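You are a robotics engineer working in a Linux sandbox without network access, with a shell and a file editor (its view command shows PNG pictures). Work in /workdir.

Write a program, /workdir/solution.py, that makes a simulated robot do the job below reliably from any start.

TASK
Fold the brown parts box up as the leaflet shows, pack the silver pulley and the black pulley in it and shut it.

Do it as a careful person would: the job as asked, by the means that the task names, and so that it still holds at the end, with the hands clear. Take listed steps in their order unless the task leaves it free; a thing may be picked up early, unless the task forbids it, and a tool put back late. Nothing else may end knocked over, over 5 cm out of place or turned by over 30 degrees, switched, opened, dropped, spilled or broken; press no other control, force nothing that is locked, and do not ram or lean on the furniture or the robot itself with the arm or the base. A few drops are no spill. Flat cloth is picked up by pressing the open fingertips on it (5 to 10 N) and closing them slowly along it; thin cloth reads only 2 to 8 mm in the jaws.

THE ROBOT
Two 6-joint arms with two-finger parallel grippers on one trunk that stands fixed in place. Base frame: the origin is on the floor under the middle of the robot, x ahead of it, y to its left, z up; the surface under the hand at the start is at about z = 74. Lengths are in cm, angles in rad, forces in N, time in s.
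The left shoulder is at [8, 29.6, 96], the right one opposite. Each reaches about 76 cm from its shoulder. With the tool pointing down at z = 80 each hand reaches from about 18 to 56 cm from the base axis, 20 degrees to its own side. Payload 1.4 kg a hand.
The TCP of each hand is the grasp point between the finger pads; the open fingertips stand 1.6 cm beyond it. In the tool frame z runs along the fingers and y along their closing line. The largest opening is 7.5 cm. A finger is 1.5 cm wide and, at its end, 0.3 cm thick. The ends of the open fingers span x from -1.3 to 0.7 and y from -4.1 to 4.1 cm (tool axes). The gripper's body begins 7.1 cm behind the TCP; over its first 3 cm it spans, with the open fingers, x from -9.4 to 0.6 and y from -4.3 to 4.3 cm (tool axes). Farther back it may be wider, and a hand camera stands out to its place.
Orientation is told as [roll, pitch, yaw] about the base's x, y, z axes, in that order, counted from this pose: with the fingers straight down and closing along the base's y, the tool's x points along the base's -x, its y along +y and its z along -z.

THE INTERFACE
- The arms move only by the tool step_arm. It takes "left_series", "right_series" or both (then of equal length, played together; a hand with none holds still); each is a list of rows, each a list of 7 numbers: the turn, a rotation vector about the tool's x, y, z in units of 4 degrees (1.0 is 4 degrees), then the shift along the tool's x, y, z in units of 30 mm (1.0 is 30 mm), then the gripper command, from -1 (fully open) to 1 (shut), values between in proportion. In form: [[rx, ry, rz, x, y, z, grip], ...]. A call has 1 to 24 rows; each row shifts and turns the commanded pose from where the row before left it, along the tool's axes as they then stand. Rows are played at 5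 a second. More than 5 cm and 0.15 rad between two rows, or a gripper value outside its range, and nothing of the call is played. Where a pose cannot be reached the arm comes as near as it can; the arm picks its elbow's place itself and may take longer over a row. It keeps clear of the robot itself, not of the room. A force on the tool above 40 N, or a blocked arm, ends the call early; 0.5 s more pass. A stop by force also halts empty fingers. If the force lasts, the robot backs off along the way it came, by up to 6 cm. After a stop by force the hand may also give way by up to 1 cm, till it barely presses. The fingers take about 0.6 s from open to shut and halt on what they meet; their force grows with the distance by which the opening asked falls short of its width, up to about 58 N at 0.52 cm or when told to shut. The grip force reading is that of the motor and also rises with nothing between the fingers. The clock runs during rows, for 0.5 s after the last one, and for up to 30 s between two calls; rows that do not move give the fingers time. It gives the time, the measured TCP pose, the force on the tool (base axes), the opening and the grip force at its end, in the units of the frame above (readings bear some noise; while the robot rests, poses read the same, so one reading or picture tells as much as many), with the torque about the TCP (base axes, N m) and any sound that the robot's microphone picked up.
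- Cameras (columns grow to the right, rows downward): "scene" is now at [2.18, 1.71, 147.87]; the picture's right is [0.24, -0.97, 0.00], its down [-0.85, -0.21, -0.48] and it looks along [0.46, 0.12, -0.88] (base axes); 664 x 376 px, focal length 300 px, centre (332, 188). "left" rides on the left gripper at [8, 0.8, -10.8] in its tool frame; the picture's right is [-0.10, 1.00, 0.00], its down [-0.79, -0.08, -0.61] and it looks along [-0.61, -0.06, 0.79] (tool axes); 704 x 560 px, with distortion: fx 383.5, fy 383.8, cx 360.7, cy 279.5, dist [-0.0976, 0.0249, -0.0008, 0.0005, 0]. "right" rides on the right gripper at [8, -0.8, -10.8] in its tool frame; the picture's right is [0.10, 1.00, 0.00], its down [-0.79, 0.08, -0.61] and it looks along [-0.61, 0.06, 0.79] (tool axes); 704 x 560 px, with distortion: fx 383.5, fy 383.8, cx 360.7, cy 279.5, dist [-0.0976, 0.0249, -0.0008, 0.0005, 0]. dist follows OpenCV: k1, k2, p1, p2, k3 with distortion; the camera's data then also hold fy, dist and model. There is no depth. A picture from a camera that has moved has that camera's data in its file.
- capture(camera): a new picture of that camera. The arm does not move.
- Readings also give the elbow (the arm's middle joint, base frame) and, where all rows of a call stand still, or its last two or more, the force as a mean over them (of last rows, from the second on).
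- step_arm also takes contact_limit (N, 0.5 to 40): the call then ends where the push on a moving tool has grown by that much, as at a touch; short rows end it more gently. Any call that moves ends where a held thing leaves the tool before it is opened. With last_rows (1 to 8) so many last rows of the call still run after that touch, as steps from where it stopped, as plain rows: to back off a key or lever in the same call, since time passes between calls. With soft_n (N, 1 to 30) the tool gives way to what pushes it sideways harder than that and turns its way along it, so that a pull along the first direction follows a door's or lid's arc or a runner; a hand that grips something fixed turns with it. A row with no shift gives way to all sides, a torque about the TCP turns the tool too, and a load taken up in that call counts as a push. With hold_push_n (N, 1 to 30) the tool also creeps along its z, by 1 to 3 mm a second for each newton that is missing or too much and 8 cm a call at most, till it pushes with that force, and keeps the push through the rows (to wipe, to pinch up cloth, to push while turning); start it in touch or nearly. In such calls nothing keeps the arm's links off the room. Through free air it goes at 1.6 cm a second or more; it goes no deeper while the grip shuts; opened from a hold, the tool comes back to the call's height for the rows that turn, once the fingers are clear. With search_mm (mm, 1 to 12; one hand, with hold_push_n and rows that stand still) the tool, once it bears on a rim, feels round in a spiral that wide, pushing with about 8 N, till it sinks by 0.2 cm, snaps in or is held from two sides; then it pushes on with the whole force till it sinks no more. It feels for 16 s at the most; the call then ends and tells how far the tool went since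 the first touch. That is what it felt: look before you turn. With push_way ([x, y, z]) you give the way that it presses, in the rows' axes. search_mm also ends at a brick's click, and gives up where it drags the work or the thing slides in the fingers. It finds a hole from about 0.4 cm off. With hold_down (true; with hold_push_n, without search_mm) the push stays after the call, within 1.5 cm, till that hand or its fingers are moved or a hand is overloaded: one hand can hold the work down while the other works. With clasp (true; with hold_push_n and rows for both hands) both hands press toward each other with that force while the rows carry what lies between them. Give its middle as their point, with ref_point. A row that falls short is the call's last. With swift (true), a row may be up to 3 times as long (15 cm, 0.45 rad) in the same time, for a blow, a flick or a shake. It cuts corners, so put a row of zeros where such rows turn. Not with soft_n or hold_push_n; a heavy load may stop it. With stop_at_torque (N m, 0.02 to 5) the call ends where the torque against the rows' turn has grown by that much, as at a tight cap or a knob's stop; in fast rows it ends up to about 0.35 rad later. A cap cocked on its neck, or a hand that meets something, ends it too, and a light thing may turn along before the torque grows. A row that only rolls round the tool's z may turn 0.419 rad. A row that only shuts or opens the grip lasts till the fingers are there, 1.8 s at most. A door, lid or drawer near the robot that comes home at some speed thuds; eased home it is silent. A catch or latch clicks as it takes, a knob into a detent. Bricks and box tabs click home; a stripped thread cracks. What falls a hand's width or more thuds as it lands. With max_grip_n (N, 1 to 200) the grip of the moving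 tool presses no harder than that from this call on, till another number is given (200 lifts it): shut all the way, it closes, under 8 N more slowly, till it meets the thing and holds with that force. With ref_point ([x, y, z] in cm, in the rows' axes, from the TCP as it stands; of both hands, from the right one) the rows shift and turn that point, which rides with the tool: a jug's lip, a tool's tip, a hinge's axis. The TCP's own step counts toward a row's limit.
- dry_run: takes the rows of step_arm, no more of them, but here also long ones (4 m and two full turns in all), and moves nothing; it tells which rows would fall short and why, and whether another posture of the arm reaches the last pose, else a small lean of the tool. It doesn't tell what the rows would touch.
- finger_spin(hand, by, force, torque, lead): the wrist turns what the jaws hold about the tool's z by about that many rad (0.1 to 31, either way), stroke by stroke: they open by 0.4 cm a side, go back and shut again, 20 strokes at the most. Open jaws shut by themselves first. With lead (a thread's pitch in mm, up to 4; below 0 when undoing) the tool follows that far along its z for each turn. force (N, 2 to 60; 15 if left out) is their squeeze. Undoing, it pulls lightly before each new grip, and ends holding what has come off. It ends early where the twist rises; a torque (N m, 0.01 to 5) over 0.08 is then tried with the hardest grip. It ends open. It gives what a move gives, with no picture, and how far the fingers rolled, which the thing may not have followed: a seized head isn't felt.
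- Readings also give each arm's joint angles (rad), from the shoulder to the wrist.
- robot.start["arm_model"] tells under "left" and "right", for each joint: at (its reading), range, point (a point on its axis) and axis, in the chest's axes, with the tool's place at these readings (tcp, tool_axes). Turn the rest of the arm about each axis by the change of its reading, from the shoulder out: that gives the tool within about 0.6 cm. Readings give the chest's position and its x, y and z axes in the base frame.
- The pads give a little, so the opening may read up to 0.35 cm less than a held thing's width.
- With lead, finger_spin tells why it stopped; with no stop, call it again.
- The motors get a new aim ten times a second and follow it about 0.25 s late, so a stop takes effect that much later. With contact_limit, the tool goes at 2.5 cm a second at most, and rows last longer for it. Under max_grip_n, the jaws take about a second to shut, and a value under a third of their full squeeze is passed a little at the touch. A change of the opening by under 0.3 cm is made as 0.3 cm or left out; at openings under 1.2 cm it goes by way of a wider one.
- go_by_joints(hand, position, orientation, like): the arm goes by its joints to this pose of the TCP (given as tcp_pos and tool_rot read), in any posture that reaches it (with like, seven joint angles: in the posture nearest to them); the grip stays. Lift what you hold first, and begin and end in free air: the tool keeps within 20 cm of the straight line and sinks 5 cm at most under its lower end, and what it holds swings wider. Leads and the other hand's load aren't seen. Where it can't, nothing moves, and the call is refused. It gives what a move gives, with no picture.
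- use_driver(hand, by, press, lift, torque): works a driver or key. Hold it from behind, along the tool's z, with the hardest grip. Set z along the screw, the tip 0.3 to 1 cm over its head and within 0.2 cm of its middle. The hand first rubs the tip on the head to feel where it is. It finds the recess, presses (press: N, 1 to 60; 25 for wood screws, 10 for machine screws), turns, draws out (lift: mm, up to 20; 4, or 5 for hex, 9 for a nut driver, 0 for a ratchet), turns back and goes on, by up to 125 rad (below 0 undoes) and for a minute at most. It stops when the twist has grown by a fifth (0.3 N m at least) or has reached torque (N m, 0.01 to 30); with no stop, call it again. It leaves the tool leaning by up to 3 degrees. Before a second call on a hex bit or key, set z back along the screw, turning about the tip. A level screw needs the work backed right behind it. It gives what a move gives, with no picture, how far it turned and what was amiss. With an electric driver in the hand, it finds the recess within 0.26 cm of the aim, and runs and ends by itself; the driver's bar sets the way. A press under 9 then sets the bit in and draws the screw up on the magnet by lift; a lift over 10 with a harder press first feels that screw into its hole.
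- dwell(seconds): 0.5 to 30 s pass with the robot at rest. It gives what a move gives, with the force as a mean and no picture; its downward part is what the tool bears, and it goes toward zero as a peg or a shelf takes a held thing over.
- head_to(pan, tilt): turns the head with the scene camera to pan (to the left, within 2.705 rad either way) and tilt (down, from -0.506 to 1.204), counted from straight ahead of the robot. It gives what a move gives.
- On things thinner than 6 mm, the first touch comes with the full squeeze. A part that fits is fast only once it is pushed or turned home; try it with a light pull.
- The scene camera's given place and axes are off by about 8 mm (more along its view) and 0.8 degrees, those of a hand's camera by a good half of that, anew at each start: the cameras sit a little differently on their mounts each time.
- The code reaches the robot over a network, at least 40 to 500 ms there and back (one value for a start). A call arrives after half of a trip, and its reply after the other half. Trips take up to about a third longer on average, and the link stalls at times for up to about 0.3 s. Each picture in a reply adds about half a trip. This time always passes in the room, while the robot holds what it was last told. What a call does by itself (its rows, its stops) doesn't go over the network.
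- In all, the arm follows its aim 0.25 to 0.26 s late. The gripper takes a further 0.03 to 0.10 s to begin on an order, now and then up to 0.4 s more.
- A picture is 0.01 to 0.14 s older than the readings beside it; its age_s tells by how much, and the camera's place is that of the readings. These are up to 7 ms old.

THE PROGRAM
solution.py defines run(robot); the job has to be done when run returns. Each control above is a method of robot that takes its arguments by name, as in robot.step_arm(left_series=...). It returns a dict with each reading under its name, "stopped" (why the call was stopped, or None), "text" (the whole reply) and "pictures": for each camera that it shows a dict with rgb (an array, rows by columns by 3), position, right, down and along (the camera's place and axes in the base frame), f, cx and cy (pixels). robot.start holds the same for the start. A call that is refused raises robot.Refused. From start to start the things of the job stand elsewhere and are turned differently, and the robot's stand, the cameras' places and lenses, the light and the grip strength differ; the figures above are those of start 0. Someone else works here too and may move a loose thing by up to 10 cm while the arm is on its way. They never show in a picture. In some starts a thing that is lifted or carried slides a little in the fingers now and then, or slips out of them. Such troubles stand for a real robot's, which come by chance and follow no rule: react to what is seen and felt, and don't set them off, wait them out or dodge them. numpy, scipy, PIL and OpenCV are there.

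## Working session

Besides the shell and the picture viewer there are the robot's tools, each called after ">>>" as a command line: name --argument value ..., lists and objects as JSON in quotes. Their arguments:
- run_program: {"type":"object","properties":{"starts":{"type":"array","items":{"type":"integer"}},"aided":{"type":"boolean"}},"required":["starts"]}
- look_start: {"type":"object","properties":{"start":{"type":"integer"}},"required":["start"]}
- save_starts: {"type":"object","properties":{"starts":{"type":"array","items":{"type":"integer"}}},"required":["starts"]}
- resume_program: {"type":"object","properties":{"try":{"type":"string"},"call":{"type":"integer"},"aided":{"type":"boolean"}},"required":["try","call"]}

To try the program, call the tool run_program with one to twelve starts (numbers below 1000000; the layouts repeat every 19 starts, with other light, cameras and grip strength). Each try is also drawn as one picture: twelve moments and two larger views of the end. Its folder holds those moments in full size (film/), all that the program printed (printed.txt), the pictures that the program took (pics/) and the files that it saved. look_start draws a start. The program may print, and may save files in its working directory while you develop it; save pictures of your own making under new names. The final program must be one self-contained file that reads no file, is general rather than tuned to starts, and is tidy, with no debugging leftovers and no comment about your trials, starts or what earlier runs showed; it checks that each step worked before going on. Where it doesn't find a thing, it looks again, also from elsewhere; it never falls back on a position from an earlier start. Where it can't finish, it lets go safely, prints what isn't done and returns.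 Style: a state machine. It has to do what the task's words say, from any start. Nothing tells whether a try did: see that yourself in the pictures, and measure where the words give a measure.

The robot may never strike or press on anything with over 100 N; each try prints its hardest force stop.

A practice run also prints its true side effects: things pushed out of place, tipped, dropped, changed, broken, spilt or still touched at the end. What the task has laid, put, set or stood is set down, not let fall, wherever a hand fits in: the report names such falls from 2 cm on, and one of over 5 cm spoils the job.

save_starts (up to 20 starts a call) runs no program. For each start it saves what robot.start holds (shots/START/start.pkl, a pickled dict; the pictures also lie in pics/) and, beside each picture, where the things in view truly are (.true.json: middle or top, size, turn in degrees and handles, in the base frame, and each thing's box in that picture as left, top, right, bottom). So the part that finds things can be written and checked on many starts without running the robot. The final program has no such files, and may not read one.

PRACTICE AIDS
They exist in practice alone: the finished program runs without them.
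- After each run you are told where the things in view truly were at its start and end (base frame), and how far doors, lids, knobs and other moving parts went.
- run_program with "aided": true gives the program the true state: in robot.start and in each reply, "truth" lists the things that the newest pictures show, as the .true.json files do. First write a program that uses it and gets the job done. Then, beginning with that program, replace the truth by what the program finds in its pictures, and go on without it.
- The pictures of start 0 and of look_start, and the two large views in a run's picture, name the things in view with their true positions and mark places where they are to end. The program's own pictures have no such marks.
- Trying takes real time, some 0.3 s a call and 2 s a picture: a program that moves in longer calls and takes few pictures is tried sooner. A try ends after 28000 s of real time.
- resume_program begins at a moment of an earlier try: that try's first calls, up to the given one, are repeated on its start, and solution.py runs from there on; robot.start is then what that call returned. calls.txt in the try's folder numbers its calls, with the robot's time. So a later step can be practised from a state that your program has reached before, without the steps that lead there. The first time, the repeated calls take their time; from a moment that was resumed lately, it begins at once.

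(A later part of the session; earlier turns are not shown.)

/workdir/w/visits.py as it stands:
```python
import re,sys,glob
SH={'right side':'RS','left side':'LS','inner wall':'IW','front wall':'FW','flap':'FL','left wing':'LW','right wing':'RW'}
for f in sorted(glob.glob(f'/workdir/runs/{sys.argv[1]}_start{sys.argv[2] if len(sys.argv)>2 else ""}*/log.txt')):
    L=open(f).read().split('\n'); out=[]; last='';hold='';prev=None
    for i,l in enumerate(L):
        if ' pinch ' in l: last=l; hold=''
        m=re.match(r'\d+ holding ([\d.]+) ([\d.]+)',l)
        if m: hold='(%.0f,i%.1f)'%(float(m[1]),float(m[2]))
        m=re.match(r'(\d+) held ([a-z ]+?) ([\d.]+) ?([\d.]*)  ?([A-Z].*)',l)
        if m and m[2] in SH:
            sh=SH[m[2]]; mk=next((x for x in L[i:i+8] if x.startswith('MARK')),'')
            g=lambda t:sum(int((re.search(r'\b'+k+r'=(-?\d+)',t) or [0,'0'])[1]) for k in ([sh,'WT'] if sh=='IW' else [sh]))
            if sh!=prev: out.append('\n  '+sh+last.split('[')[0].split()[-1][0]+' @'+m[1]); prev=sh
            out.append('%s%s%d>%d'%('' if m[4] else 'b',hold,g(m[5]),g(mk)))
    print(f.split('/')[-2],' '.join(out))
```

>>> run_program --starts '[26,31,23,36]' --aided true

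```text
start 26: the program ran to its end; ended at 225 s after 104 calls; force stops 0; side effects: none; picture: runs/203_start26/film.png
truly, at the start (base frame, cm): brown parts box middle [42.1, 16.7, 74.1], turned 5.0 degrees; silver pulley middle [63.1, -7.9, 75.3], turned -171.0 degrees; brown parts box inside top [42.1, 16.8, 74.3], turned 5.0 degrees; black pulley middle [42.4, -9.2, 75.3], turned -85.0 degrees; brown parts box left back ear middle [30.3, 25.7, 74.1], turned to 0.0 degrees (shut 90.0, open 0.0); brown parts box left side middle [31.1, 15.7, 74.1], turned to 0.0 degrees (shut 90.0, open 0.0); brown parts box back wall middle [41.3, 26.8, 74.1], turned to -0.0 degrees (shut 90.0, open 0.0); brown parts box left lid wing middle [30.3, 35.7, 74.1], turned to 0.0 degrees (shut 90.0, open 0.0); brown parts box left front ear middle [32.0, 5.5, 74.1], turned to 0.0 degrees (shut 90.0, open 0.0); brown parts box lid middle [40.5, 36.3, 74.1], turned to 0.0 degrees (shut 90.0, open 0.0); brown parts box front wall middle [43.0, 6.6, 74.1], turned to -0.0 degrees (shut 90.0, open 0.0); brown parts box wall top middle [43.2, 4.3, 74.1], turned to 0.0 degrees (shut 90.0, open 0.0); brown parts box right back ear middle [52.3, 27.6, 74.1], turned to 0.0 degrees (shut 90.0, open 0.0); brown parts box right side middle [53.2, 17.6, 74.1], turned to 0.0 degrees (shut 90.0, open 0.0); brown parts box inner wall middle [43.4, 2.1, 74.1], turned to 0.0 degrees (shut 90.0, open 0.0); brown parts box right lid wing middle [50.6, 37.4, 74.1], turned to 0.0 degrees (shut 90.0, open 0.0)
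truly, at the end (base frame, cm): brown parts box middle [42.1, 16.7, 74.1], turned 5.0 degrees; silver pulley middle [63.1, -7.9, 75.3], turned -171.0 degrees; brown parts box inside top [42.1, 16.8, 74.3], turned 5.0 degrees; black pulley middle [35.4, -27.2, 75.3], turned -85.0 degrees; brown parts box left lid wing middle [30.3, 35.7, 74.1], turned to 0.0 degrees (shut 90.0, open 0.0); brown parts box lid flap middle [39.7, 45.5, 74.1], turned to 0.0 degrees (shut 90.0, open 0.0); brown parts box lid middle [40.5, 36.3, 74.1], turned to 0.0 degrees (shut 90.0, open 0.0); brown parts box left back ear middle [30.3, 25.7, 74.1], turned to 0.0 degrees (shut 90.0, open 0.0); brown parts box back wall middle [41.3, 26.8, 74.1], turned to -0.0 degrees (shut 90.0, open 0.0); brown parts box right lid wing middle [50.6, 37.4, 74.1], turned to 0.0 degrees (shut 90.0, open 0.0); brown parts box left side middle [31.1, 15.7, 74.1], turned to 0.0 degrees (shut 90.0, open 0.0); brown parts box right back ear middle [52.3, 27.6, 74.1], turned to 0.0 degrees (shut 90.0, open 0.0); brown parts box right side middle [53.2, 17.6, 74.1], turned to 0.0 degrees (shut 90.0, open 0.0)
truly, parts that move: brown parts box left back ear turns from 90 (shut) to 0 (open) degrees: 0 at the start, 0 to 0 on the way, 0 at the end; brown parts box left side turns from 90 (shut) to 0 (open) degrees: 0 at the start, 0 to 0 on the way, 0 at the end; brown parts box back wall turns from 90 (shut) to 0 (open) degrees: -0 at the start, -0 to -0 on the way, -0 at the end; brown parts box left lid wing turns from 90 (shut) to 0 (open) degrees: 0 at the start, 0 to 0 on the way, 0 at the end; brown parts box left front ear turns from 90 (shut) to 0 (open) degrees: 0 at the start, 0 to 0 on the way, 0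 at the end; brown parts box lid turns from 90 (shut) to 0 (open) degrees: 0 at the start, 0 to 0 on the way, 0 at the end; brown parts box front wall turns from 90 (shut) to 0 (open) degrees: -0 at the start, -0 to -0 on the way, -0 at the end; brown parts box wall top turns from 90 (shut) to 0 (open) degrees: 0 at the start, 0 to 0 on the way, 0 at the end

start 31: the program ran to its end; ended at 2509 s after 900 calls; force stops 1, the hardest at 40 N; side effects: none; picture: runs/203_start31/film.png
truly, at the start (base frame, cm): brown parts box middle [34.1, 8.9, 74.1], turned 23.0 degrees; silver pulley middle [41.7, -22.8, 75.3], turned 98.0 degrees; brown parts box inside top [34.0, 9.1, 74.3], turned 23.0 degrees; black pulley middle [27.2, -12.0, 75.3], turned 3.0 degrees; brown parts box left side middle [23.8, 4.6, 74.1], turned to 0.0 degrees (shut 90.0, open 0.0); brown parts box left back ear middle [20.0, 13.9, 74.1], turned to 0.0 degrees (shut 90.0, open 0.0); brown parts box inner wall middle [39.8, -4.6, 74.1], turned to 0.0 degrees (shut 90.0, open 0.0); brown parts box left front ear middle [27.9, -4.8, 74.1], turned to 0.0 degrees (shut 90.0, open 0.0); brown parts box back wall middle [30.1, 18.2, 74.1], turned to -0.0 degrees (shut 90.0, open 0.0); brown parts box wall top middle [38.9, -2.5, 74.1], turned to 0.0 degrees (shut 90.0, open 0.0); brown parts box front wall middle [38.0, -0.4, 74.1], turned to -0.0 degrees (shut 90.0, open 0.0); brown parts box left lid wing middle [16.9, 23.4, 74.1], turned to 0.0 degrees (shut 90.0, open 0.0); brown parts box right side middle [44.3, 13.3, 74.1], turned to 0.0 degrees (shut 90.0, open 0.0); brown parts box lid middle [26.4, 27.1, 74.1], turned to 0.0 degrees (shut 90.0, open 0.0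); brown parts box right back ear middle [40.4, 22.5, 74.1], turned to 0.0 degrees (shut 90.0, open 0.0); brown parts box right front ear middle [48.3, 3.8, 74.1], turned to 0.0 degrees (shut 90.0, open 0.0)
truly, at the end (base frame, cm): brown parts box middle [39.8, 2.8, 74.2], turned 11.0 degrees; silver pulley middle [30.1, -26.5, 75.3], turned 98.0 degrees; brown parts box inside top [39.8, 3.0, 74.3], turned 11.0 degrees; black pulley middle [41.9, -26.2, 75.3], turned 3.0 degrees; brown parts box lid flap middle [34.5, 31.2, 74.2], turned to 0.1 degrees (shut 90.0, open 0.0); brown parts box lid middle [36.2, 22.2, 74.1], turned to 0.0 degrees (shut 90.0, open 0.0); brown parts box left lid wing middle [26.1, 20.6, 74.2], turned to 0.2 degrees (shut 90.0, open 0.0); brown parts box right lid wing middle [46.1, 24.3, 74.2], turned to 0.1 degrees (shut 90.0, open 0.0); brown parts box back wall middle [37.9, 12.8, 74.2], turned to -0.0 degrees (shut 90.0, open 0.0); brown parts box inner wall middle [42.2, -9.8, 76.7], turned to 1.4 degrees (shut 90.0, open 0.0); brown parts box right back ear middle [45.2, 11.6, 76.1], turned to 94.0 degrees (shut 90.0, open 0.0); brown parts box left front ear middle [34.6, -6.2, 76.1], turned to 89.2 degrees (shut 90.0, open 0.0); brown parts box wall top middle [42.0, -9.2, 74.6], turned to 69.6 degrees (shut 90.0, open 0.0); brown parts box front wall middle [41.6, -7.1, 74.2], turned to 1.1 degrees (shut 90.0, open 0.0)
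truly, parts that move: brown parts box left side turns from 90 (shut) to 0 (open) degrees: 0 at the start, 0 to 149 on the way, 88.9 at the end; brown parts box left back ear turns from 90 (shut) to 0 (open) degrees: 0 at the start, -32.1 to 139.4 on the way, 81.6 at the end; brown parts box inner wall turns from 90 (shut) to 0 (open) degrees: 0 at the start, -3 to 14.4 on the way, 1.4 at the end; brown parts box left front ear turns from 90 (shut) to 0 (open) degrees: 0 at the start, -31.5 to 150.6 on the way, 89.2 at the end; brown parts box back wall turns from 90 (shut) to 0 (open) degrees: -0 at the start, -0.5 to 6.9 on the way, -0 at the end; brown parts box wall top turns from 90 (shut) to 0 (open) degrees: 0 at the start, 0 to 117.9 on the way, 69.6 at the end; brown parts box front wall turns from 90 (shut) to 0 (open) degrees: -0 at the start, -0.1 to 10.1 on the way, 1.1 at the end; brown parts box left lid wing turns from 90 (shut) to 0 (open) degrees: 0 at the start, 0 to 0.2 on the way, 0.2 at the end

start 23: the program ran to its end; ended at 2534 s after 891 calls; force stops 0; side effects: none; picture: runs/203_start23/film.png
truly, at the start (base frame, cm): brown parts box middle [45.0, 7.9, 74.1], turned 27.0 degrees; silver pulley middle [52.7, -17.1, 75.3], turned -102.0 degrees; brown parts box inside top [44.9, 8.0, 74.3], turned 27.0 degrees; black pulley middle [32.8, -14.7, 75.3], turned 156.0 degrees; brown parts box left back ear middle [30.6, 11.7, 74.1], turned to 0.0 degrees (shut 90.0, open 0.0); brown parts box left lid wing middle [26.8, 21.0, 74.1], turned to 0.0 degrees (shut 90.0, open 0.0); brown parts box left side middle [35.1, 2.8, 74.1], turned to 0.0 degrees (shut 90.0, open 0.0); brown parts box back wall middle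 [40.4, 16.9, 74.1], turned to -0.0 degrees (shut 90.0, open 0.0); brown parts box lid middle [36.0, 25.4, 74.1], turned to 0.0 degrees (shut 90.0, open 0.0); brown parts box left front ear middle [39.8, -6.3, 74.1], turned to 0.0 degrees (shut 90.0, open 0.0); brown parts box right back ear middle [50.3, 21.9, 74.1], turned to 0.0 degrees (shut 90.0, open 0.0); brown parts box lid flap middle [31.8, 33.6, 74.1], turned to 0.0 degrees (shut 90.0, open 0.0); brown parts box front wall middle [49.7, -1.1, 74.1], turned to -0.0 degrees (shut 90.0, open 0.0); brown parts box right lid wing middle [44.9, 30.3, 74.1], turned to 0.0 degrees (shut 90.0, open 0.0); brown parts box right side middle [54.9, 13.0, 74.1], turned to 0.0 degrees (shut 90.0, open 0.0); brown parts box wall top middle [50.7, -3.2, 74.1], turned to 0.0 degrees (shut 90.0, open 0.0)
truly, at the end (base frame, cm): brown parts box middle [38.2, 4.2, 74.2], turned 8.0 degrees; silver pulley middle [28.6, -27.1, 75.3], turned -102.0 degrees; brown parts box inside top [38.1, 4.4, 74.3], turned 8.0 degrees; black pulley middle [40.2, -26.7, 75.3], turned 152.0 degrees; brown parts box lid flap middle [33.9, 32.8, 74.2], turned to 0.0 degrees (shut 90.0, open 0.0); brown parts box lid middle [35.3, 23.7, 74.1], turned to 0.0 degrees (shut 90.0, open 0.0); brown parts box left lid wing middle [25.2, 22.5, 74.2], turned to 0.1 degrees (shut 90.0, open 0.0); brown parts box right lid wing middle [45.3, 25.5, 74.2], turned to 0.2 degrees (shut 90.0, open 0.0); brown parts box back wall middle [36.7, 14.2, 74.2], turned to -0.0 degrees (shut 90.0, open 0.0); brown parts box left back ear middle [30.0, 11.1, 76.2], turned to 84.0 degrees (shut 90.0, open 0.0); brown parts box right back ear middle [43.9, 13.1, 76.1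], turned to 87.2 degrees (shut 90.0, open 0.0); brown parts box inner wall middle [40.2, -9.3, 76.2], turned to -1.5 degrees (shut 90.0, open 0.0); brown parts box wall top middle [40.0, -7.9, 74.4], turned to 54.0 degrees (shut 90.0, open 0.0)
truly, parts that move: brown parts box left back ear turns from 90 (shut) to 0 (open) degrees: 0 at the start, -17.6 to 142.3 on the way, 84 at the end; brown parts box left lid wing turns from 90 (shut) to 0 (open) degrees: 0 at the start, 0 to 0.1 on the way, 0.1 at the end; brown parts box left side turns from 90 (shut) to 0 (open) degrees: 0 at the start, 0 to 143.7 on the way, 85.7 at the end; brown parts box back wall turns from 90 (shut) to 0 (open) degrees: -0 at the start, -0.7 to 6.6 on the way, -0 at the end; brown parts box lid turns from 90 (shut) to 0 (open) degrees: 0 at the start, -0.1 to 2.1 on the way, 0 at the end; brown parts box left front ear turns from 90 (shut) to 0 (open) degrees: 0 at the start, -17.2 to 147.6 on the way, 88 at the end; brown parts box right back ear turns from 90 (shut) to 0 (open) degrees: 0 at the start, -30.1 to 147.7 on the way, 87.2 at the end; brown parts box lid flap turns from 90 (shut) to 0 (open) degrees: 0 at the start, 0 to 0 on the way, 0 at the end

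start 36: the program ran to its end; ended at 2525 s after 932 calls; force stops 1, the hardest at 40 N; side effects: none; picture: runs/203_start36/film.png
truly, at the start (base frame, cm): brown parts box middle [50.0, 20.9, 74.1], turned 29.0 degrees; silver pulley middle [35.3, -3.9, 75.3], turned -122.0 degrees; brown parts box inside top [49.9, 21.0, 74.3], turned 29.0 degrees; black pulley middle [51.8, -5.8, 75.3], turned 116.0 degrees; brown parts box left back ear middle [35.5, 24.3, 74.1], turned to 0.0 degrees (shut 90.0, open 0.0); brown parts box left lid wing middle [31.4, 33.4, 74.1], turned to 0.0 degrees (shut 90.0, open 0.0); brown parts box left side middle [40.3, 15.5, 74.1], turned to 0.0 degrees (shut 90.0, open 0.0); brown parts box back wall middle [45.1, 29.7, 74.1], turned to -0.0 degrees (shut 90.0, open 0.0); brown parts box lid middle [40.4, 38.1, 74.1], turned to 0.0 degrees (shut 90.0, open 0.0); brown parts box lid flap middle [36.0, 46.1, 74.1], turned to 0.0 degrees (shut 90.0, open 0.0); brown parts box left front ear middle [45.3, 6.5, 74.1], turned to 0.0 degrees (shut 90.0, open 0.0); brown parts box right back ear middle [54.8, 35.0, 74.1], turned to 0.0 degrees (shut 90.0, open 0.0); brown parts box right lid wing middle [49.2, 43.3, 74.1], turned to 0.0 degrees (shut 90.0, open 0.0); brown parts box front wall middle [54.9, 12.0, 74.1], turned to -0.0 degrees (shut 90.0, open 0.0); brown parts box wall top middle [56.0, 10.0, 74.1], turned to 0.0 degrees (shut 90.0, open 0.0); brown parts box right side middle [59.7, 26.3, 74.1], turned to 0.0 degrees (shut 90.0, open 0.0)
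truly, at the end (base frame, cm): brown parts box middle [40.7, 14.2, 74.2], turned 3.0 degrees; silver pulley middle [43.3, -25.8, 75.3], turned -122.0 degrees; brown parts box inside top [40.7, 14.3, 74.3], turned 3.0 degrees; black pulley middle [31.1, -25.4, 75.3], turned 101.0 degrees; brown parts box left lid wing middle [29.6, 33.6, 74.2], turned to 0.2 degrees (shut 90.0, open 0.0); brown parts box lid flap middle [39.3, 43.0, 74.2], turned to 0.0 degrees (shut 90.0, open 0.0); brown parts box lid middle [39.8, 33.9, 74.1], turned to 0.0 degrees (shut 90.0, open 0.0); brown parts box left back ear middle [33.2, 21.7, 76.3], turned to 88.6 degrees (shut 90.0, open 0.0); brown parts box back wall middle [40.2, 24.3, 74.2], turned to -0.0 degrees (shut 90.0, open 0.0); brown parts box right lid wing middle [49.9, 34.6, 74.2], turned to 0.3 degrees (shut 90.0, open 0.0); brown parts box right back ear middle [47.3, 22.9, 76.1], turned to 74.4 degrees (shut 90.0, open 0.0); brown parts box left side middle [31.3, 13.7, 76.1], turned to 83.7 degrees (shut 90.0, open 0.0); brown parts box right side middle [49.9, 14.6, 76.1], turned to 88.4 degrees (shut 90.0, open 0.0); brown parts box left front ear middle [34.1, 5.9, 76.3], turned to 87.4 degrees (shut 90.0, open 0.0)
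truly, parts that move: brown parts box left back ear turns from 90 (shut) to 0 (open) degrees: 0 at the start, -20.5 to 150 on the way, 88.6 at the end; brown parts box left lid wing turns from 90 (shut) to 0 (open) degrees: 0 at the start, 0 to 0.2 on the way, 0.2 at the end; brown parts box left side turns from 90 (shut) to 0 (open) degrees: 0 at the start, 0 to 144.9 on the way, 83.7 at the end; brown parts box back wall turns from 90 (shut) to 0 (open) degrees: -0 at the start, -0.9 to 9.5 on the way, -0 at the end; brown parts box lid turns from 90 (shut) to 0 (open) degrees: 0 at the start, -0.2 to 2.2 on the way, 0 at the end; brown parts box lid flap turns from 90 (shut) to 0 (open) degrees: 0 at the start, 0 to 0 on the way, 0 at the end; brown parts box left front ear turns from 90 (shut) to 0 (open) degrees: 0 at the start, -20.1 to 146.6 on the way, 87.4 at the end; brown parts box right back ear turns from 90 (shut) to 0 (open) degrees: 0 at the start, -29 to 152.7 on the way, 74.4 at the end
```

```bash
cd /workdir; N=$(ls runs | tail -1); N=${N%%_*}; python3 w/visits.py $N | cut -c1-260; for f in runs/${N}_*/log.txt; do echo $f; grep -E "MARK [0-9]+ (>|setback)|^[a-z ]+: |not done|too many|packed" $f | cut -c1-170; done
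```

```text
203_start23 
  RSl @229 (31,i2.9)75>43 122>72 148>89 
  LSl @302 (24,i3.1)69>38 (48,i2.3)116>68 144>86 
  IWr @554 (26,i3.0)56>22 (32,i3.3)69>32 (43,i2.5)102>54 b129>69 
  FWr @619 b11>0 b9>0 b9>0 b9>0 b8>0 b8>0 b9>0 b7>0 b8>0 b9>0 b8>0 b8>0
203_start26 
203_start31 
  RSl @214 (25,i3.1)22>22 (33,i2.9)53>27 (39,i3.1)75>43 117>69 139>83 148>89 
  LSl @329 (25,i3.1)65>35 (47,i2.4)112>66 149>89 
  IWr @591 (28,i3.1)55>20 (33,i3.3)68>31 (44,i2.4)109>58 b129>70 
  FWr @657 b10>0 b9>0 b8>0 b10>0 b8>0 b8>0 b9>0 b9>0 b8>0 b9>0 b9>0 b8>0
203_start36 
  RSl @211 (26,i2.9)64>35 (47,i2.3)116>68 148>88 
  LSl @280 (25,i3.1)72>40 (51,i2.4)122>72 145>111 
  IWl @560 (29,i3.4)61>26 (36,i3.6)73>35 (46,i2.6)108>58 b129>0 b130>69 b129>69 b130>70 
  FWl @701 b11>0 b7>0 b7>0 b7>0 b6>0
runs/203_start23/log.txt
MARK 6 > learn the hands t=10  B(45.0,7.9,74.1,27.0,0)
MARK 51 > clear the pulleys away t=145  B(45.0,7.9,74.1,27.0,0)
MARK 92 > centre the blank t=226  B(45.0,7.9,74.1,27.0,0)
MARK 179 > raise the sides t=472  B(40.2,6.8,74.2,3.0,0)
MARK 333 > fold the ears t=915 LS=86 RS=88 LFE=-6 RFE=-14 LBE=-6 RBE=-15 B(39.5,6.9,74.2,2.0,0)
MARK 515 > bend the hem t=1411 LS=86 LFE=88 RFE=93 LBE=85 RBE=88 B(39.7,1.0,74.2,12.0,0)
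MARK 604 > close the front t=1683 LS=86 RS=89 LFE=87 RFE=92 LBE=84 RBE=87 WT=69 B(39.7,1.1,74.2,12.0,0)
close the front: the front wall does not stay up
MARK 661 setback t=1855 LFE=87 RFE=92 LBE=84 RBE=87 WT=69 B(39.5,1.4,74.2,11.0,0)
close the front: the front wall does not stay up
MARK 726 setback t=2054 LFE=87 RFE=92 LBE=84 RBE=87 WT=69 B(39.1,1.9,74.2,10.0,0)
close the front: the front wall does not stay up
MARK 791 setback t=2253 LFE=87 RFE=92 LBE=84 RBE=87 WT=69 B(38.7,2.4,74.2,9.0,0)
close the front: the tabs have not clicked home
MARK 889 setback t=2526 LS=86 RS=89 LFE=88 RFE=92 LBE=84 RBE=87 WT=54 B(38.2,4.2,74.2,8.0,0)
not done: close the front, fold the flap and wings, raise the back wall, pack the pulleys, shut the lid
runs/203_start26/log.txt
MARK 6 > learn the hands t=8  B(42.1,16.7,74.1,5.0,0)
MARK 50 > clear the pulleys away t=120  B(42.1,16.7,74.1,5.0,0)
clear the pulleys away: the pulley has moved
MARK 75 setback t=163  B(42.1,16.7,74.1,5.0,0)
clear the pulleys away: the pulley has moved
MARK 84 setback t=181  B(42.1,16.7,74.1,5.0,0)
clear the pulleys away: the pulley has moved
MARK 93 setback t=199  B(42.1,16.7,74.1,5.0,0)
clear the pulleys away: the pulley has moved
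MARK 102 setback t=217  B(42.1,16.7,74.1,5.0,0)
not done: clear the pulleys away, centre the blank, raise the sides, fold the ears, bend the hem, close the front, fold the flap and wings, raise the back wall, pack the 
runs/203_start31/log.txt
MARK 6 > learn the hands t=10  B(34.1,8.9,74.1,23.0,0)
MARK 50 > clear the pulleys away t=128  B(34.1,8.9,74.1,23.0,0)
MARK 89 > centre the blank t=201  B(34.1,8.9,74.1,23.0,0)
MARK 173 > raise the sides t=421  B(40.3,7.5,74.2,4.0,0)
MARK 362 > fold the ears t=985 LS=89 RS=88 LFE=-15 RFE=-14 LBE=-16 RBE=-14 B(36.7,7.5,74.2,2.0,0)
fold the ears: the move was cut short (stopped in row 5 (left hand): the force on the tool passed its limit at 40 N (the readings are from after the stop); the commanded 
MARK 473 setback t=1270 LS=75 RS=89 LFE=-11 RFE=89 LBE=82 RBE=95 B(40.1,7.3,74.2,-6.0,0)
MARK 552 > bend the hem t=1493 LS=89 LFE=90 RFE=88 RBE=95 B(40.5,1.5,74.2,11.0,0)
MARK 642 > close the front t=1750 LS=89 RS=89 LFE=89 RFE=88 RBE=94 WT=70 B(40.1,1.5,74.2,11.0,0)
close the front: the front wall does not stay up
MARK 699 setback t=1918 LFE=89 RFE=88 LBE=82 RBE=94 WT=70 B(40.0,1.9,74.2,11.0,0)
close the front: the front wall does not stay up
MARK 766 setback t=2120 LFE=89 RFE=88 LBE=82 RBE=94 WT=70 B(39.9,2.2,74.2,11.0,0)
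close the front: the front wall does not stay up
MARK 831 setback t=2306 LFE=89 RFE=88 LBE=82 RBE=94 WT=70 B(39.9,2.4,74.2,11.0,0)
close the front: the front wall does not stay up
MARK 896 setback t=2494 LFE=89 RFE=88 LBE=82 RBE=94 WT=70 B(39.8,2.8,74.2,11.0,0)
not done: close the front, fold the flap and wings, raise the back wall, pack the pulleys, shut the lid
runs/203_start36/log.txt
MARK 6 > learn the hands t=8  B(50.0,20.9,74.1,29.0,0)
MARK 48 > clear the pulleys away t=121  B(50.0,20.9,74.1,29.0,0)
MARK 88 > centre the blank t=202  B(50.0,20.9,74.1,29.0,0)
MARK 172 > raise the sides t=430  B(41.2,8.3,74.2,4.0,0)
raise the sides: the move was cut short (out of reach)
MARK 311 setback t=851 LS=111 RS=88 LFE=-8 RFE=-14 LBE=-9 RBE=-14 B(41.4,8.6,74.1,3.0,0)
MARK 321 > fold the ears t=872 LS=86 RS=88 LFE=-8 RFE=-14 LBE=-9 RBE=-14 B(41.3,9.9,74.2,2.0,0)
MARK 461 > bend the hem t=1242 LS=87 LFE=87 RFE=89 LBE=90 B(44.0,7.6,74.2,3.0,0)
bend the hem: the move was cut short (stopped in row 7 (right hand): the force on the tool passed its limit at 40 N (the readings are from after the stop); the commanded 
MARK 467 setback t=1266 LS=87 RS=89 LFE=87 RFE=89 LBE=90 RBE=74 B(44.0,7.6,74.2,3.0,0)
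bend the hem: the wall top does not stay bent
MARK 656 setback t=1775 LS=84 RS=88 LFE=87 RFE=89 LBE=89 RBE=74 WT=69 B(41.2,9.7,74.2,4.0,0)
MARK 686 > close the front t=1858 LS=84 RS=88 LFE=87 RFE=89 LBE=89 RBE=74 WT=70 B(41.2,10.3,74.2,4.0,0)
close the front: the tabs have not clicked home
MARK 738 setback t=2000 LS=84 RS=88 LFE=87 RFE=89 LBE=89 RBE=74 WT=56 B(41.1,11.4,74.2,4.0,0)
close the front: the tabs have not clicked home
MARK 795 setback t=2150 LS=84 RS=88 LFE=87 RFE=89 LBE=89 RBE=74 WT=56 B(41.0,12.4,74.2,4.0,0)
close the front: the tabs have not clicked home
MARK 853 setback t=2300 LS=84 RS=88 LFE=87 RFE=89 LBE=89 RBE=74 WT=58 B(40.9,13.2,74.2,3.0,0)
close the front: the tabs have not clicked home
MARK 930 setback t=2516 LS=84 RS=88 LFE=87 RFE=89 LBE=89 RBE=74 WT=59 B(40.7,14.2,74.2,3.0,0)
not done: close the front, fold the flap and wings, raise the back wall, pack the pulleys, shut the lid
```

```bash
cd /workdir; for s in 23 31 36; do echo == $s; awk '/> close the front/{p=1} p' runs/203_start$s/log.txt | head -24 | cut -c1-230; done; echo; tail -32 runs/203_start26/log.txt | head -20 | cut -c1-200; cat s/g_ready.py
```

```text
== 23
MARK 604 > close the front t=1683 LS=86 RS=89 LFE=87 RFE=92 LBE=84 RBE=87 WT=69 B(39.7,1.1,74.2,12.0,0)
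604 worth the hem 0.09 
604 swing right -4 [-0.87  0.   -0.5 ] [ 0.   15.    0.63] [ 0.44  0.76 -0.47] 
619 held front wall 0.24 LS=86 LFE=87 RFE=92 LBE=84 RBE=87 FW=11 WT=108 IW=2 BW=7 LID=2 B(39.6,1.3,75.5,12.0,9)
  see 623 None [1.23 1.02 0.  ] 448/0.67 FW=17 BAD FW 17 true 1 BAD WT 46 true 69 BAD IW 18 true 2
623 worth the hem 0.1 
623 swing right -2 [-0.87  0.   -0.5 ] [ 0.   15.    0.63] [ 0.44  0.76 -0.47] 
  see 630 right [ 1.51  0.84 -0.26] 406/0.43 544/0.64 BAD WT 46 true 69 BAD IW 17 true 2
638 held front wall 0.24 LS=86 LFE=87 RFE=92 LBE=84 RBE=87 FW=9 WT=108 IW=2 BW=4 B(39.6,1.3,75.0,12.0,6)
  see 642 None [1.2  1.03 0.  ] 494/0.64 FW=16 BAD FW 16 true 1 BAD WT 42 true 69 BAD IW 14 true 2
642 worth the hem 0.18 
642 swing right -2 [-1.  0.  0.] [ 0.   15.    0.63] [ 0.    0.88 -0.47] 
  see 649 right [ 1.23  1.05 -0.56] 557/0.39 543/0.63 BAD FW 15 true 1 BAD WT 44 true 69 BAD IW 14 true 1
657 held front wall 0.24 LFE=87 RFE=92 LBE=84 RBE=87 FW=9 WT=101 BW=5 B(39.4,1.4,75.2,11.0,7)
  see 661 None [1.17 1.07 0.  ] 538/0.67 FW=17 BAD FW 17 true 1 BAD WT 42 true 69
close the front: the front wall does not stay up
MARK 661 setback t=1855 LFE=87 RFE=92 LBE=84 RBE=87 WT=69 B(39.5,1.4,74.2,11.0,0)
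  see 666 None [1.19 1.08 0.  ] 599/0.64 BAD FW 16 true 1 BAD WT 42 true 69
666 worth the front wall 0.22 
  see 669 right [ 1.25  0.85 -0.27] 406/0.41 518/0.56 FW=12 WT=44 IW=17 BAD FW 12 true 1 BAD WT 44 true 69 BAD IW 17 true 1
669 worth the hem 0.14 
669 swing right -2 [-0.87  0.   -0.5 ] [ 0.   15.    0.63] [ 0.44  0.76 -0.47] 
  see 676 right [ 1.53  1.06 -0.4 ] 335/0.49 552/0.65 BAD WT 44 true 69 BAD IW 16 true 1
684 held front wall 0.24 LS=86 LFE=87 RFE=92 LBE=84 RBE=87 FW=9 WT=105 BW=5 B(39.3,1.6,75.2,11.0,7)
== 31
MARK 642 > close the front t=1750 LS=89 RS=89 LFE=89 RFE=88 RBE=94 WT=70 B(40.1,1.5,74.2,11.0,0)
642 worth the hem 0.11 
642 swing right -2 [-0.87  0.   -0.5 ] [ 0.   15.    0.63] [ 0.44  0.76 -0.47] 
657 held front wall 0.24 LS=89 LFE=89 RFE=88 RBE=94 FW=10 WT=108 IW=2 BW=6 LID=2 B(40.0,1.7,75.5,11.0,9)
  see 661 None [-0.11  0.68  0.  ] 433/0.59 FW=17 BAD FW 17 true 0 BAD WT 46 true 70 BAD IW 19 true 2
661 worth the hem 0.14 
661 swing right -2 [-0.87  0.   -0.5 ] [ 0.   15.    0.63] [ 0.44  0.76 -0.47] 
  see 668 right [ 0.2   0.6  -0.13] 393/0.32 519/0.58 BAD WT 46 true 70 BAD IW 18 true 2
676 held front wall 0.22 LS=89 LFE=89 RFE=88 RBE=94 FW=9 WT=108 IW=2 BW=5 B(40.0,1.9,75.1,10.0,6)
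  see 680 None [-0.15  0.69  0.  ] 482/0.56 FW=16 BAD FW 16 true 1 BAD WT 42 true 70 BAD IW 15 true 2
680 worth the hem 0.19 
680 swing right 0 [-1.  0.  0.] [ 0.   15.    0.63] [ 0.    0.88 -0.47] 
  see 687 right [-0.09  0.73 -0.4 ] 406/0.23 536/0.55 BAD FW 13 true 1 BAD WT 43 true 70 BAD IW 16 true 2
695 held front wall 0.24 LFE=89 RFE=88 LBE=82 RBE=94 FW=8 WT=102 BW=5 LID=2 B(39.9,2.0,75.2,11.0,7)
  see 699 None [-0.19  0.72  0.  ] 523/0.55 FW=17 BAD FW 17 true 1 BAD WT 42 true 70 BAD IW 14 true 2
close the front: the front wall does not stay up
MARK 699 setback t=1918 LFE=89 RFE=88 LBE=82 RBE=94 WT=70 B(40.0,1.9,74.2,11.0,0)
  see 704 None [-0.18  0.75  0.  ] 597/0.61 BAD FW 15 true 1 BAD WT 42 true 70 BAD IW 14 true 2
704 worth the front wall 0.22 
  see 707 right [-0.13  0.65 -0.38] 346/0.28 509/0.54 FW=12 WT=43 IW=19 BAD FW 12 true 1 BAD WT 43 true 70 BAD IW 19 true 2
707 worth the hem 0.14 
707 swing right 0 [-0.87  0.   -0.5 ] [ 0.   15.    0.63] [ 0.44  0.76 -0.47] 
  see 714 right [ 0.25  0.84 -0.37] 342/0.24 547/0.56 BAD WT 43 true 70 BAD IW 18 true 1
722 held front wall 0.24 LS=89 LFE=89 RFE=88 RBE=94 FW=10 WT=104 BW=6 LID=2 B(39.9,2.1,75.4,11.0,8)
== 36
MARK 686 > close the front t=1858 LS=84 RS=88 LFE=87 RFE=89 LBE=89 RBE=74 WT=70 B(41.2,10.3,74.2,4.0,0)
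686 worth the hem 0.07 
686 swing right -4 [-0.87  0.   -0.5 ] [ 0.   15.    0.63] [ 0.    0.88 -0.47] 
701 held front wall 0.23 LS=84 LFE=87 RFE=89 LBE=89 RBE=74 FW=11 WT=108 BW=7 LID=2 B(41.2,10.5,75.6,4.0,9)
  see 705 None [-0.91  0.02  0.  ] 428/0.52 FW=26 BAD FW 26 true 1
MARK 705 swung t=1918 LS=84 LFE=87 RFE=89 RBE=74 WT=70 B(41.2,10.3,74.2,4.0,0)
705 worth the front wall 0.22 
705 clamp right 0 [-0.87  0.   -0.5 ] [ 0.  15.   0.3] [-1.  0.  0.] 
  see 712 right [-0.82 -0.73 -0.02] 205/0.22 477/0.60 BAD FW 23 true 1
MARK 722 upright t=1960 LS=84 LFE=87 RFE=89 LBE=89 RBE=74 WT=72 B(41.0,11.5,74.2,4.0,0)
MARK 730 clamped t=1978 LS=84 RS=88 LFE=87 RFE=89 LBE=89 RBE=74 WT=56 B(41.0,11.5,74.2,4.0,0)
close the front: the tabs have not clicked home
MARK 738 setback t=2000 LS=84 RS=88 LFE=87 RFE=89 LBE=89 RBE=74 WT=56 B(41.1,11.4,74.2,4.0,0)
741 worth the front wall 0.22 
  see 744 left [-0.56 -0.09 -0.26] 434/0.36 379/0.45 FW=2 WT=16 IW=39
744 worth the hem 0.18 
744 swing right -4 [-0.94  0.   -0.34] [ 0.  15.   0.3] [-1.  0.  0.] 
758 held front wall 0.23 LS=84 LFE=87 RFE=89 LBE=89 RBE=74 FW=7 WT=98 BW=9 B(41.1,11.5,75.4,4.0,9)
  see 762 None [-0.95 -0.07  0.  ] 472/0.57 FW=20 BAD FW 20 true 1 BAD WT 16 true 72 BAD IW 37 true 2
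MARK 762 swung t=2071 LS=84 LFE=87 RFE=89 LBE=89 RBE=74 WT=72 B(41.1,11.4,74.2,4.0,0)
762 worth the front wall 0.22 
762 clamp right 0 [-0.87  0.   -0.5 ] [ 0.  15.   0.3] [-1.  0.  0.] 
  see 769 right [-0.86 -0.63 -0.  ] 254/0.28 563/0.58 BAD FW 21 true 1 BAD WT 15 true 72 BAD IW 36 true 2
MARK 779 upright t=2109 LS=84 LFE=87 RFE=89 LBE=89 RBE=74 WT=68 B(40.9,12.6,74.2,3.0,0)

MARK 50 > clear the pulleys away t=120  B(42.1,16.7,74.1,5.0,0)
51 pulleys [array([64. , -6.5]), array([43., -8.])] 
51 grasp right [43. -8.] [-0.26  0.97  0.  ] 0.22 
53 ring [42.7  -8.15] 
56 ring [42.85 -7.9 ] 
59 gripped 4.9 41.4 
59 put 0.22 [-10.93 -43.18   0.6 ] 
70 pulleys [array([64. , -6.5]), array([ 36. , -25.5])] 
70 grasp right [64.  -6.5] [-0.74  0.2  -0.64] 0.12 
72 ring [63.55 -6.8 ] 
75 ring None 
clear the pulleys away: the pulley has moved
MARK 75 setback t=163  B(42.1,16.7,74.1,5.0,0)
79 pulleys [array([64. , -6.5]), array([ 36. , -25.5])] 
79 grasp right [64.  -6.5] [-0.74  0.2  -0.64] 0.12 
81 ring [63.6 -6.9] 
84 ring None 
clear the pulleys away: the pulley has moved
MARK 84 setback t=181  B(42.1,16.7,74.1,5.0,0)
88 pulleys [array([64. , -6.5]), array([ 36. , -25.5])] 
    # ---- getting ready

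    def survey(self):
        """Find the blank and what stands round it with the scene camera."""
        self.rig.rest()
        for pan, tilt in ((0.1, 1.02), (0.45, 0.95), (-0.3, 0.95)):
            self.rig.call('head_to', pan=pan, tilt=tilt)
            self.scene, self.box = None, Frame.on_table(42, 15, 0)
            view = self.view('scene')
            view.box = search_box(view, self.angles, 22, 60)
            fit_box([view], self.angles, FIXED, (24, 12, 6, 3))
            if view.fit(self.angles) > 0.45:
                self.box, self.rig.bench = view.box.flat(), Bench(view)
                return self.spot_pulleys(view)
        raise Setback('the blank is not in sight')

    def viewpoints(self, hand, height, count=8):
        """Poses in which a hand's camera sees much of the blank, with the joints as different as may be."""
        arm, random = self.arms[hand], np.random.default_rng(0)
        tips = random.uniform((27, -15, TABLE + height), (56, 40, TABLE + height + 5), (2500, 3))
        axes = np.array([tool(*angles) for angles in random.uniform((-120, -30, -28), (120, 20, 28), (len(tips), 3))])
        seen = arm.mount.into(np.einsum('nji,nkj->nki', axes, self.box.out(RIM[RIM_CREASE == 0][::4]) - tips[:, None]) + TIP)
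        u, v = np.moveaxis(np.abs(seen[..., :2] / np.maximum(seen[..., 2:], 0.1) + [0, 0.3]), -1, 0)
        merit = np.sum((u < 0.8) * (v < 0.36) * np.minimum(1, 25 / np.linalg.norm(seen, axis=-1)), 1) * (self.rig.room(hand, tips, axes)[0] > 0.2)
        good = np.argsort(-merit)[:max(20, np.sum(merit > 0.55 * merit.max()))]
        joints, chosen = arm.posture(tips[good], axes[good])[0] * [2, 2, 2, 1, 1, 0.7], [0]
        while len(chosen) < count:
            chosen.append(np.argmax(cdist(joints, joints[chosen]).min(1)))
        return [(tips[i], axes[i]) for i in good[chosen]]

    def calibrate(self, hand, height):
        """Learn from a hand's pictures of the blank where its camera and fingertips truly are."""
        arm, sightings = self.arms[hand], []
        first = not arm.offset.any()
        for tip, R in self.viewpoints(hand, height):
            try:
                self.rig.travel(hand, tip, R, OPEN)
            except Setback:
                continue
            view = self.view(hand)
            arm.find_fingertips(view)
            view.play = vec(0.08, 0.08, 0.1, 3, 3, 2)
            if first:
                view.box = search_box(view, self.angles, 6, 9)
            fit_box([view], self.angles, FIXED, (40, 24, 24, 12, 6, 3, 2))
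            self.note('sighting', hand, view.fit(self.angles), self.box.into(view.box.p), np.degrees(rotvec(view.box.R @ self.box.R.T)))
            if view.fit(self.angles) > 0.45:
                sightings.append((arm.q, view.camera_for(self.box)))
                if first:
                    arm.calibrate(sightings)
        self.rig.park(hand)
        before = self.box
        self.sense()
        if apart(self.box, before) > 0.7 or len(sightings) < 4:
            arm.forget(first)
            raise Setback(f'the {hand} hand has not seen the blank well')
        self.box = before
        self.note('calibrated', hand, arm.calibrate(sightings), np.degrees(arm.offset), arm.shift, len(arm.apexes), np.std(arm.apexes, 0))

    def calibrate_scene(self):
        view = self.view('scene')
        view.play = vec(0.015, 0.015, 0.06, 1.5, 1.5, 1)
        fit_box([view], self.angles, FIXED, (24, 12, 6, 3, 2))
        self.scene = view.camera_for(self.box)

    def best_place(self, y):
        """The place on the mat near that line where the box suits both hands best."""
        places = [Frame.on_table(x, y + dy, yaw) for x in np.arange(32, 46, 0.5) for dy in (0, -3, 3) for yaw in range(-12, 13, 3)]
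        places.sort(key=lambda place: abs(place.p[0] - 40) + abs(place.p[1] - y) / 2 + abs(place.yaw) / 4)
        return next(filter(self.fits, places), self.box)

    # ---- the pulleys

    def spot_pulleys(self, view=None):
        """Note where the pulleys lie that have not been set down in the box."""
        if view is None:
            self.rig.rest()
        places = self.rig.bench.spot_pulleys(view or self.view('scene'), self.arms.values())
        self.note('pulleys', places)
        if len(places) < 2:
            raise Setback('a pulley is not in sight')

        def near(place, seat): return np.linalg.norm(place - self.box.out(seat)[:2]) < 3
        self.seats = [seat for seat in self.seats if any(near(place, seat) for place in places)]
        self.rig.bench.pulleys = [place for place in places if not any(near(place, seat) for seat in self.seats)]

    def grasp_at(self, place, upright):
        """The best hand and tool axes for a pulley at a place, and their worth."""
        grasps = [(hand, tool(yaw, pitch)) for hand in SIGN for yaw in range(-180, 180, 15) for pitch in ((0, -10, 10) if upright else (0, -15, -28, -40, 15, 28))]
        options = [(hand, [Way(self.box.into(vec(*place, TABLE) + grip_offset(R) + Z * dz), self.box.R.T @ R, OPEN) for dz in (0, 8)],
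                    0.15 * abs(R[2, 0]) + 0.15 * (hand == 'left')) for hand, R in grasps]
        bench, loose = self.rig.bench, self.rig.bench.pulleys
        bench.pulleys = [other for other in loose if other is not place]
        others = [vec(*other, TABLE) + ring(PULLEY_RADIUS, z) for other in bench.pulleys for z in (1, PULLEY_HEIGHT)]
        worth, i = self.best(options, np.concatenate([self.obstacles(), *map(self.box.into, others)]))
        bench.pulleys = loose
        return *grasps[i], worth

    def take(self, place, upright):
        """Pick up the pulley that lies near a place by its rim."""
        bench = self.rig.bench
        bench.pulleys = [other for other in bench.pulleys if other is not place]
        hand, R, worth = self.grasp_at(place, upright)
        self.note('grasp', hand, place, R[:, 0], float(worth))
        if worth == -np.inf:
            raise Setback('the hands do not reach a pulley')
        arm = self.arms[hand]
        self.rig.park(OTHER[hand])

        def way(lift, width=None, rows=1): return Way(self.box.into(vec(*place, TABLE) + grip_offset(R) + Z * lift), self.box.R.T @ R, width, rows=rows)
        self.approach(hand, way(8, OPEN))
        for reach, lift in ((3, 3.2), (1.5, 0)):
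            place = ring_place(self.view(hand), place, reach)
            self.note('ring', place)
            if place is None:
                raise Setback('the pulley has moved')
            self.steer(hand, [way(lift, rows=5)], tries=2, max_grip_n=200)
        self.move(hand, [way(0, 0.0, 6), way(0, 0.0, 3)], max_grip_n=45)
        self.load = hand
        self.move(hand, [way(1.5, rows=3)])
        self.note('gripped', arm.opening, arm.squeeze)
        self.check_load()

    def check_load(self):
        if not 4.4 < self.arms[self.load].opening < 5.7:
            raise Setback('the pulley is not in the fingers')

    def carry(self, spots):
        """Carry the pulley over the best of some spots, as low as what lies between allows. Returns the way to set it down."""
        hand, arm = self.load, self.arms[self.load]
        (tip, R), wide = arm.goal, arm.opening + 1.4
        tops = np.r_[self.box.out(Shape(self.angles).points()), [vec(*place, TABLE + PULLEY_HEIGHT) for place in self.rig.bench.pulleys + [(0, 0)]]]
        options = []
        for spot, spin in product(spots, range(-120, 121, 15)):
            end, shares = spot + grip_offset(about(Z, spin) @ R), np.linspace(0, 1, 7)
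            line = tip + np.outer(shares, end - tip)
            near = cdist(line[:, :2], tops[:, :2]) < 6 + np.linalg.norm(line[1] - line[0])
            line[:, 2] = np.clip(np.where(near, tops[:, 2] + 0.5, TABLE).max(1), TABLE, TABLE + 4.7) + 1.2 + grip_offset(R)[2]
            track = [*zip(line, shares), (end + Z * 6.5, 1), (end, 1)]
            options.append((hand, [Way(self.box.into(p), self.box.R.T @ about(Z, t * spin) @ R, wide) for p, t in track], 0.0002 * abs(spin)))
        worth, i = self.best(options, self.obstacles())
        self.note('put', float(worth), options[i][1][-1].tip)
        if worth == -np.inf:
            raise Setback('the hand does not reach a place for the pulley')
        *track, above, down = [way._replace(width=None) for way in options[i][1]]
        for stage in (track[:1], track[1:3], track[3:5], track[5:]):
            self.steer(hand, [way._replace(rows=3) for way in stage], axes=Z)
            self.check_load()
        self.steer(hand, track[-1:], tries=2)
        return down

    def set_down(self, way):
        hand, arm = self.load, self.arms[self.load]
        self.steer(hand, [way._replace(tip=way.tip + Z * 0.8, rows=5)])
        self.move(hand, [way._replace(push=-Z * 6, rows=5), way._replace(push=-Z * 2, rows=3)])
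        self.check_load()
        arm.width, self.load = arm.opening, None
        self.move(hand, [way._replace(width=arm.width + 1.4, rows=4), way._replace(tip=way.tip + Z * 6.5, rows=6)], max_grip_n=200)

    def in_the_way(self, place): return place[1] > -23 or self.grasp_at(place, True)[2] < 0.15

    def clear_away(self):
        """Put the pulleys where they are out of the way and easy to pick up."""
        bench = self.rig.bench
        for _ in range(5):
            self.spot_pulleys()
            pending = [place for place in bench.pulleys if self.in_the_way(place)]
            if not pending:
                return
            self.take(min(pending, key=lambda place: place[1]), False)
            spots = np.array([(x, y, TABLE) for x in range(30, 50, 3) for y in ((-26, -29) if self.load == 'right' else (-3, -6, -9))], float)
            self.set_down(self.carry(spots[(bench.on_mat(spots) > 4) & (bench.gap(spots) > 7) & (cdist(spots, self.box.out(RIM)).min(1) > 5)]))
        raise Setback('the pulleys are still in the way')

    def seat_pulley(self):
        """Set the pulley in the hand down on a free seat in the box."""
        for _ in range(3):
            planned, free = self.box, [seat for seat in SEATS if seat not in self.seats]
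            way = self.carry(planned.out(free))
            self.sense()
            if apart(self.box, planned) < 1.5:
                self.set_down(way)
                return self.seats.append(min(free, key=lambda seat: np.linalg.norm(way.tip - seat)))
        raise Setback('the box does not stay in place')

    def pack(self):
        """A pulley that has slipped into the box is picked up and set down like any other."""
        for _ in range(4):
            self.spot_pulleys()
            if not self.rig.bench.pulleys:
                return
            self.sense()
            self.pick([('right', [Way(seat + grip_offset(tool(yaw)) + Z * dz, tool(yaw), OPEN) for dz in (0, 6.5)], 0) for seat in SEATS[1:] for yaw in range(-180, 180, 10)],
                      'into the box', good=0.12)
            self.take(min(self.rig.bench.pulleys, key=lambda place: np.linalg.norm(place - self.box.p[:2])), True)
            self.seat_pulley()
        raise Setback('the pulleys are not both in the box')
```

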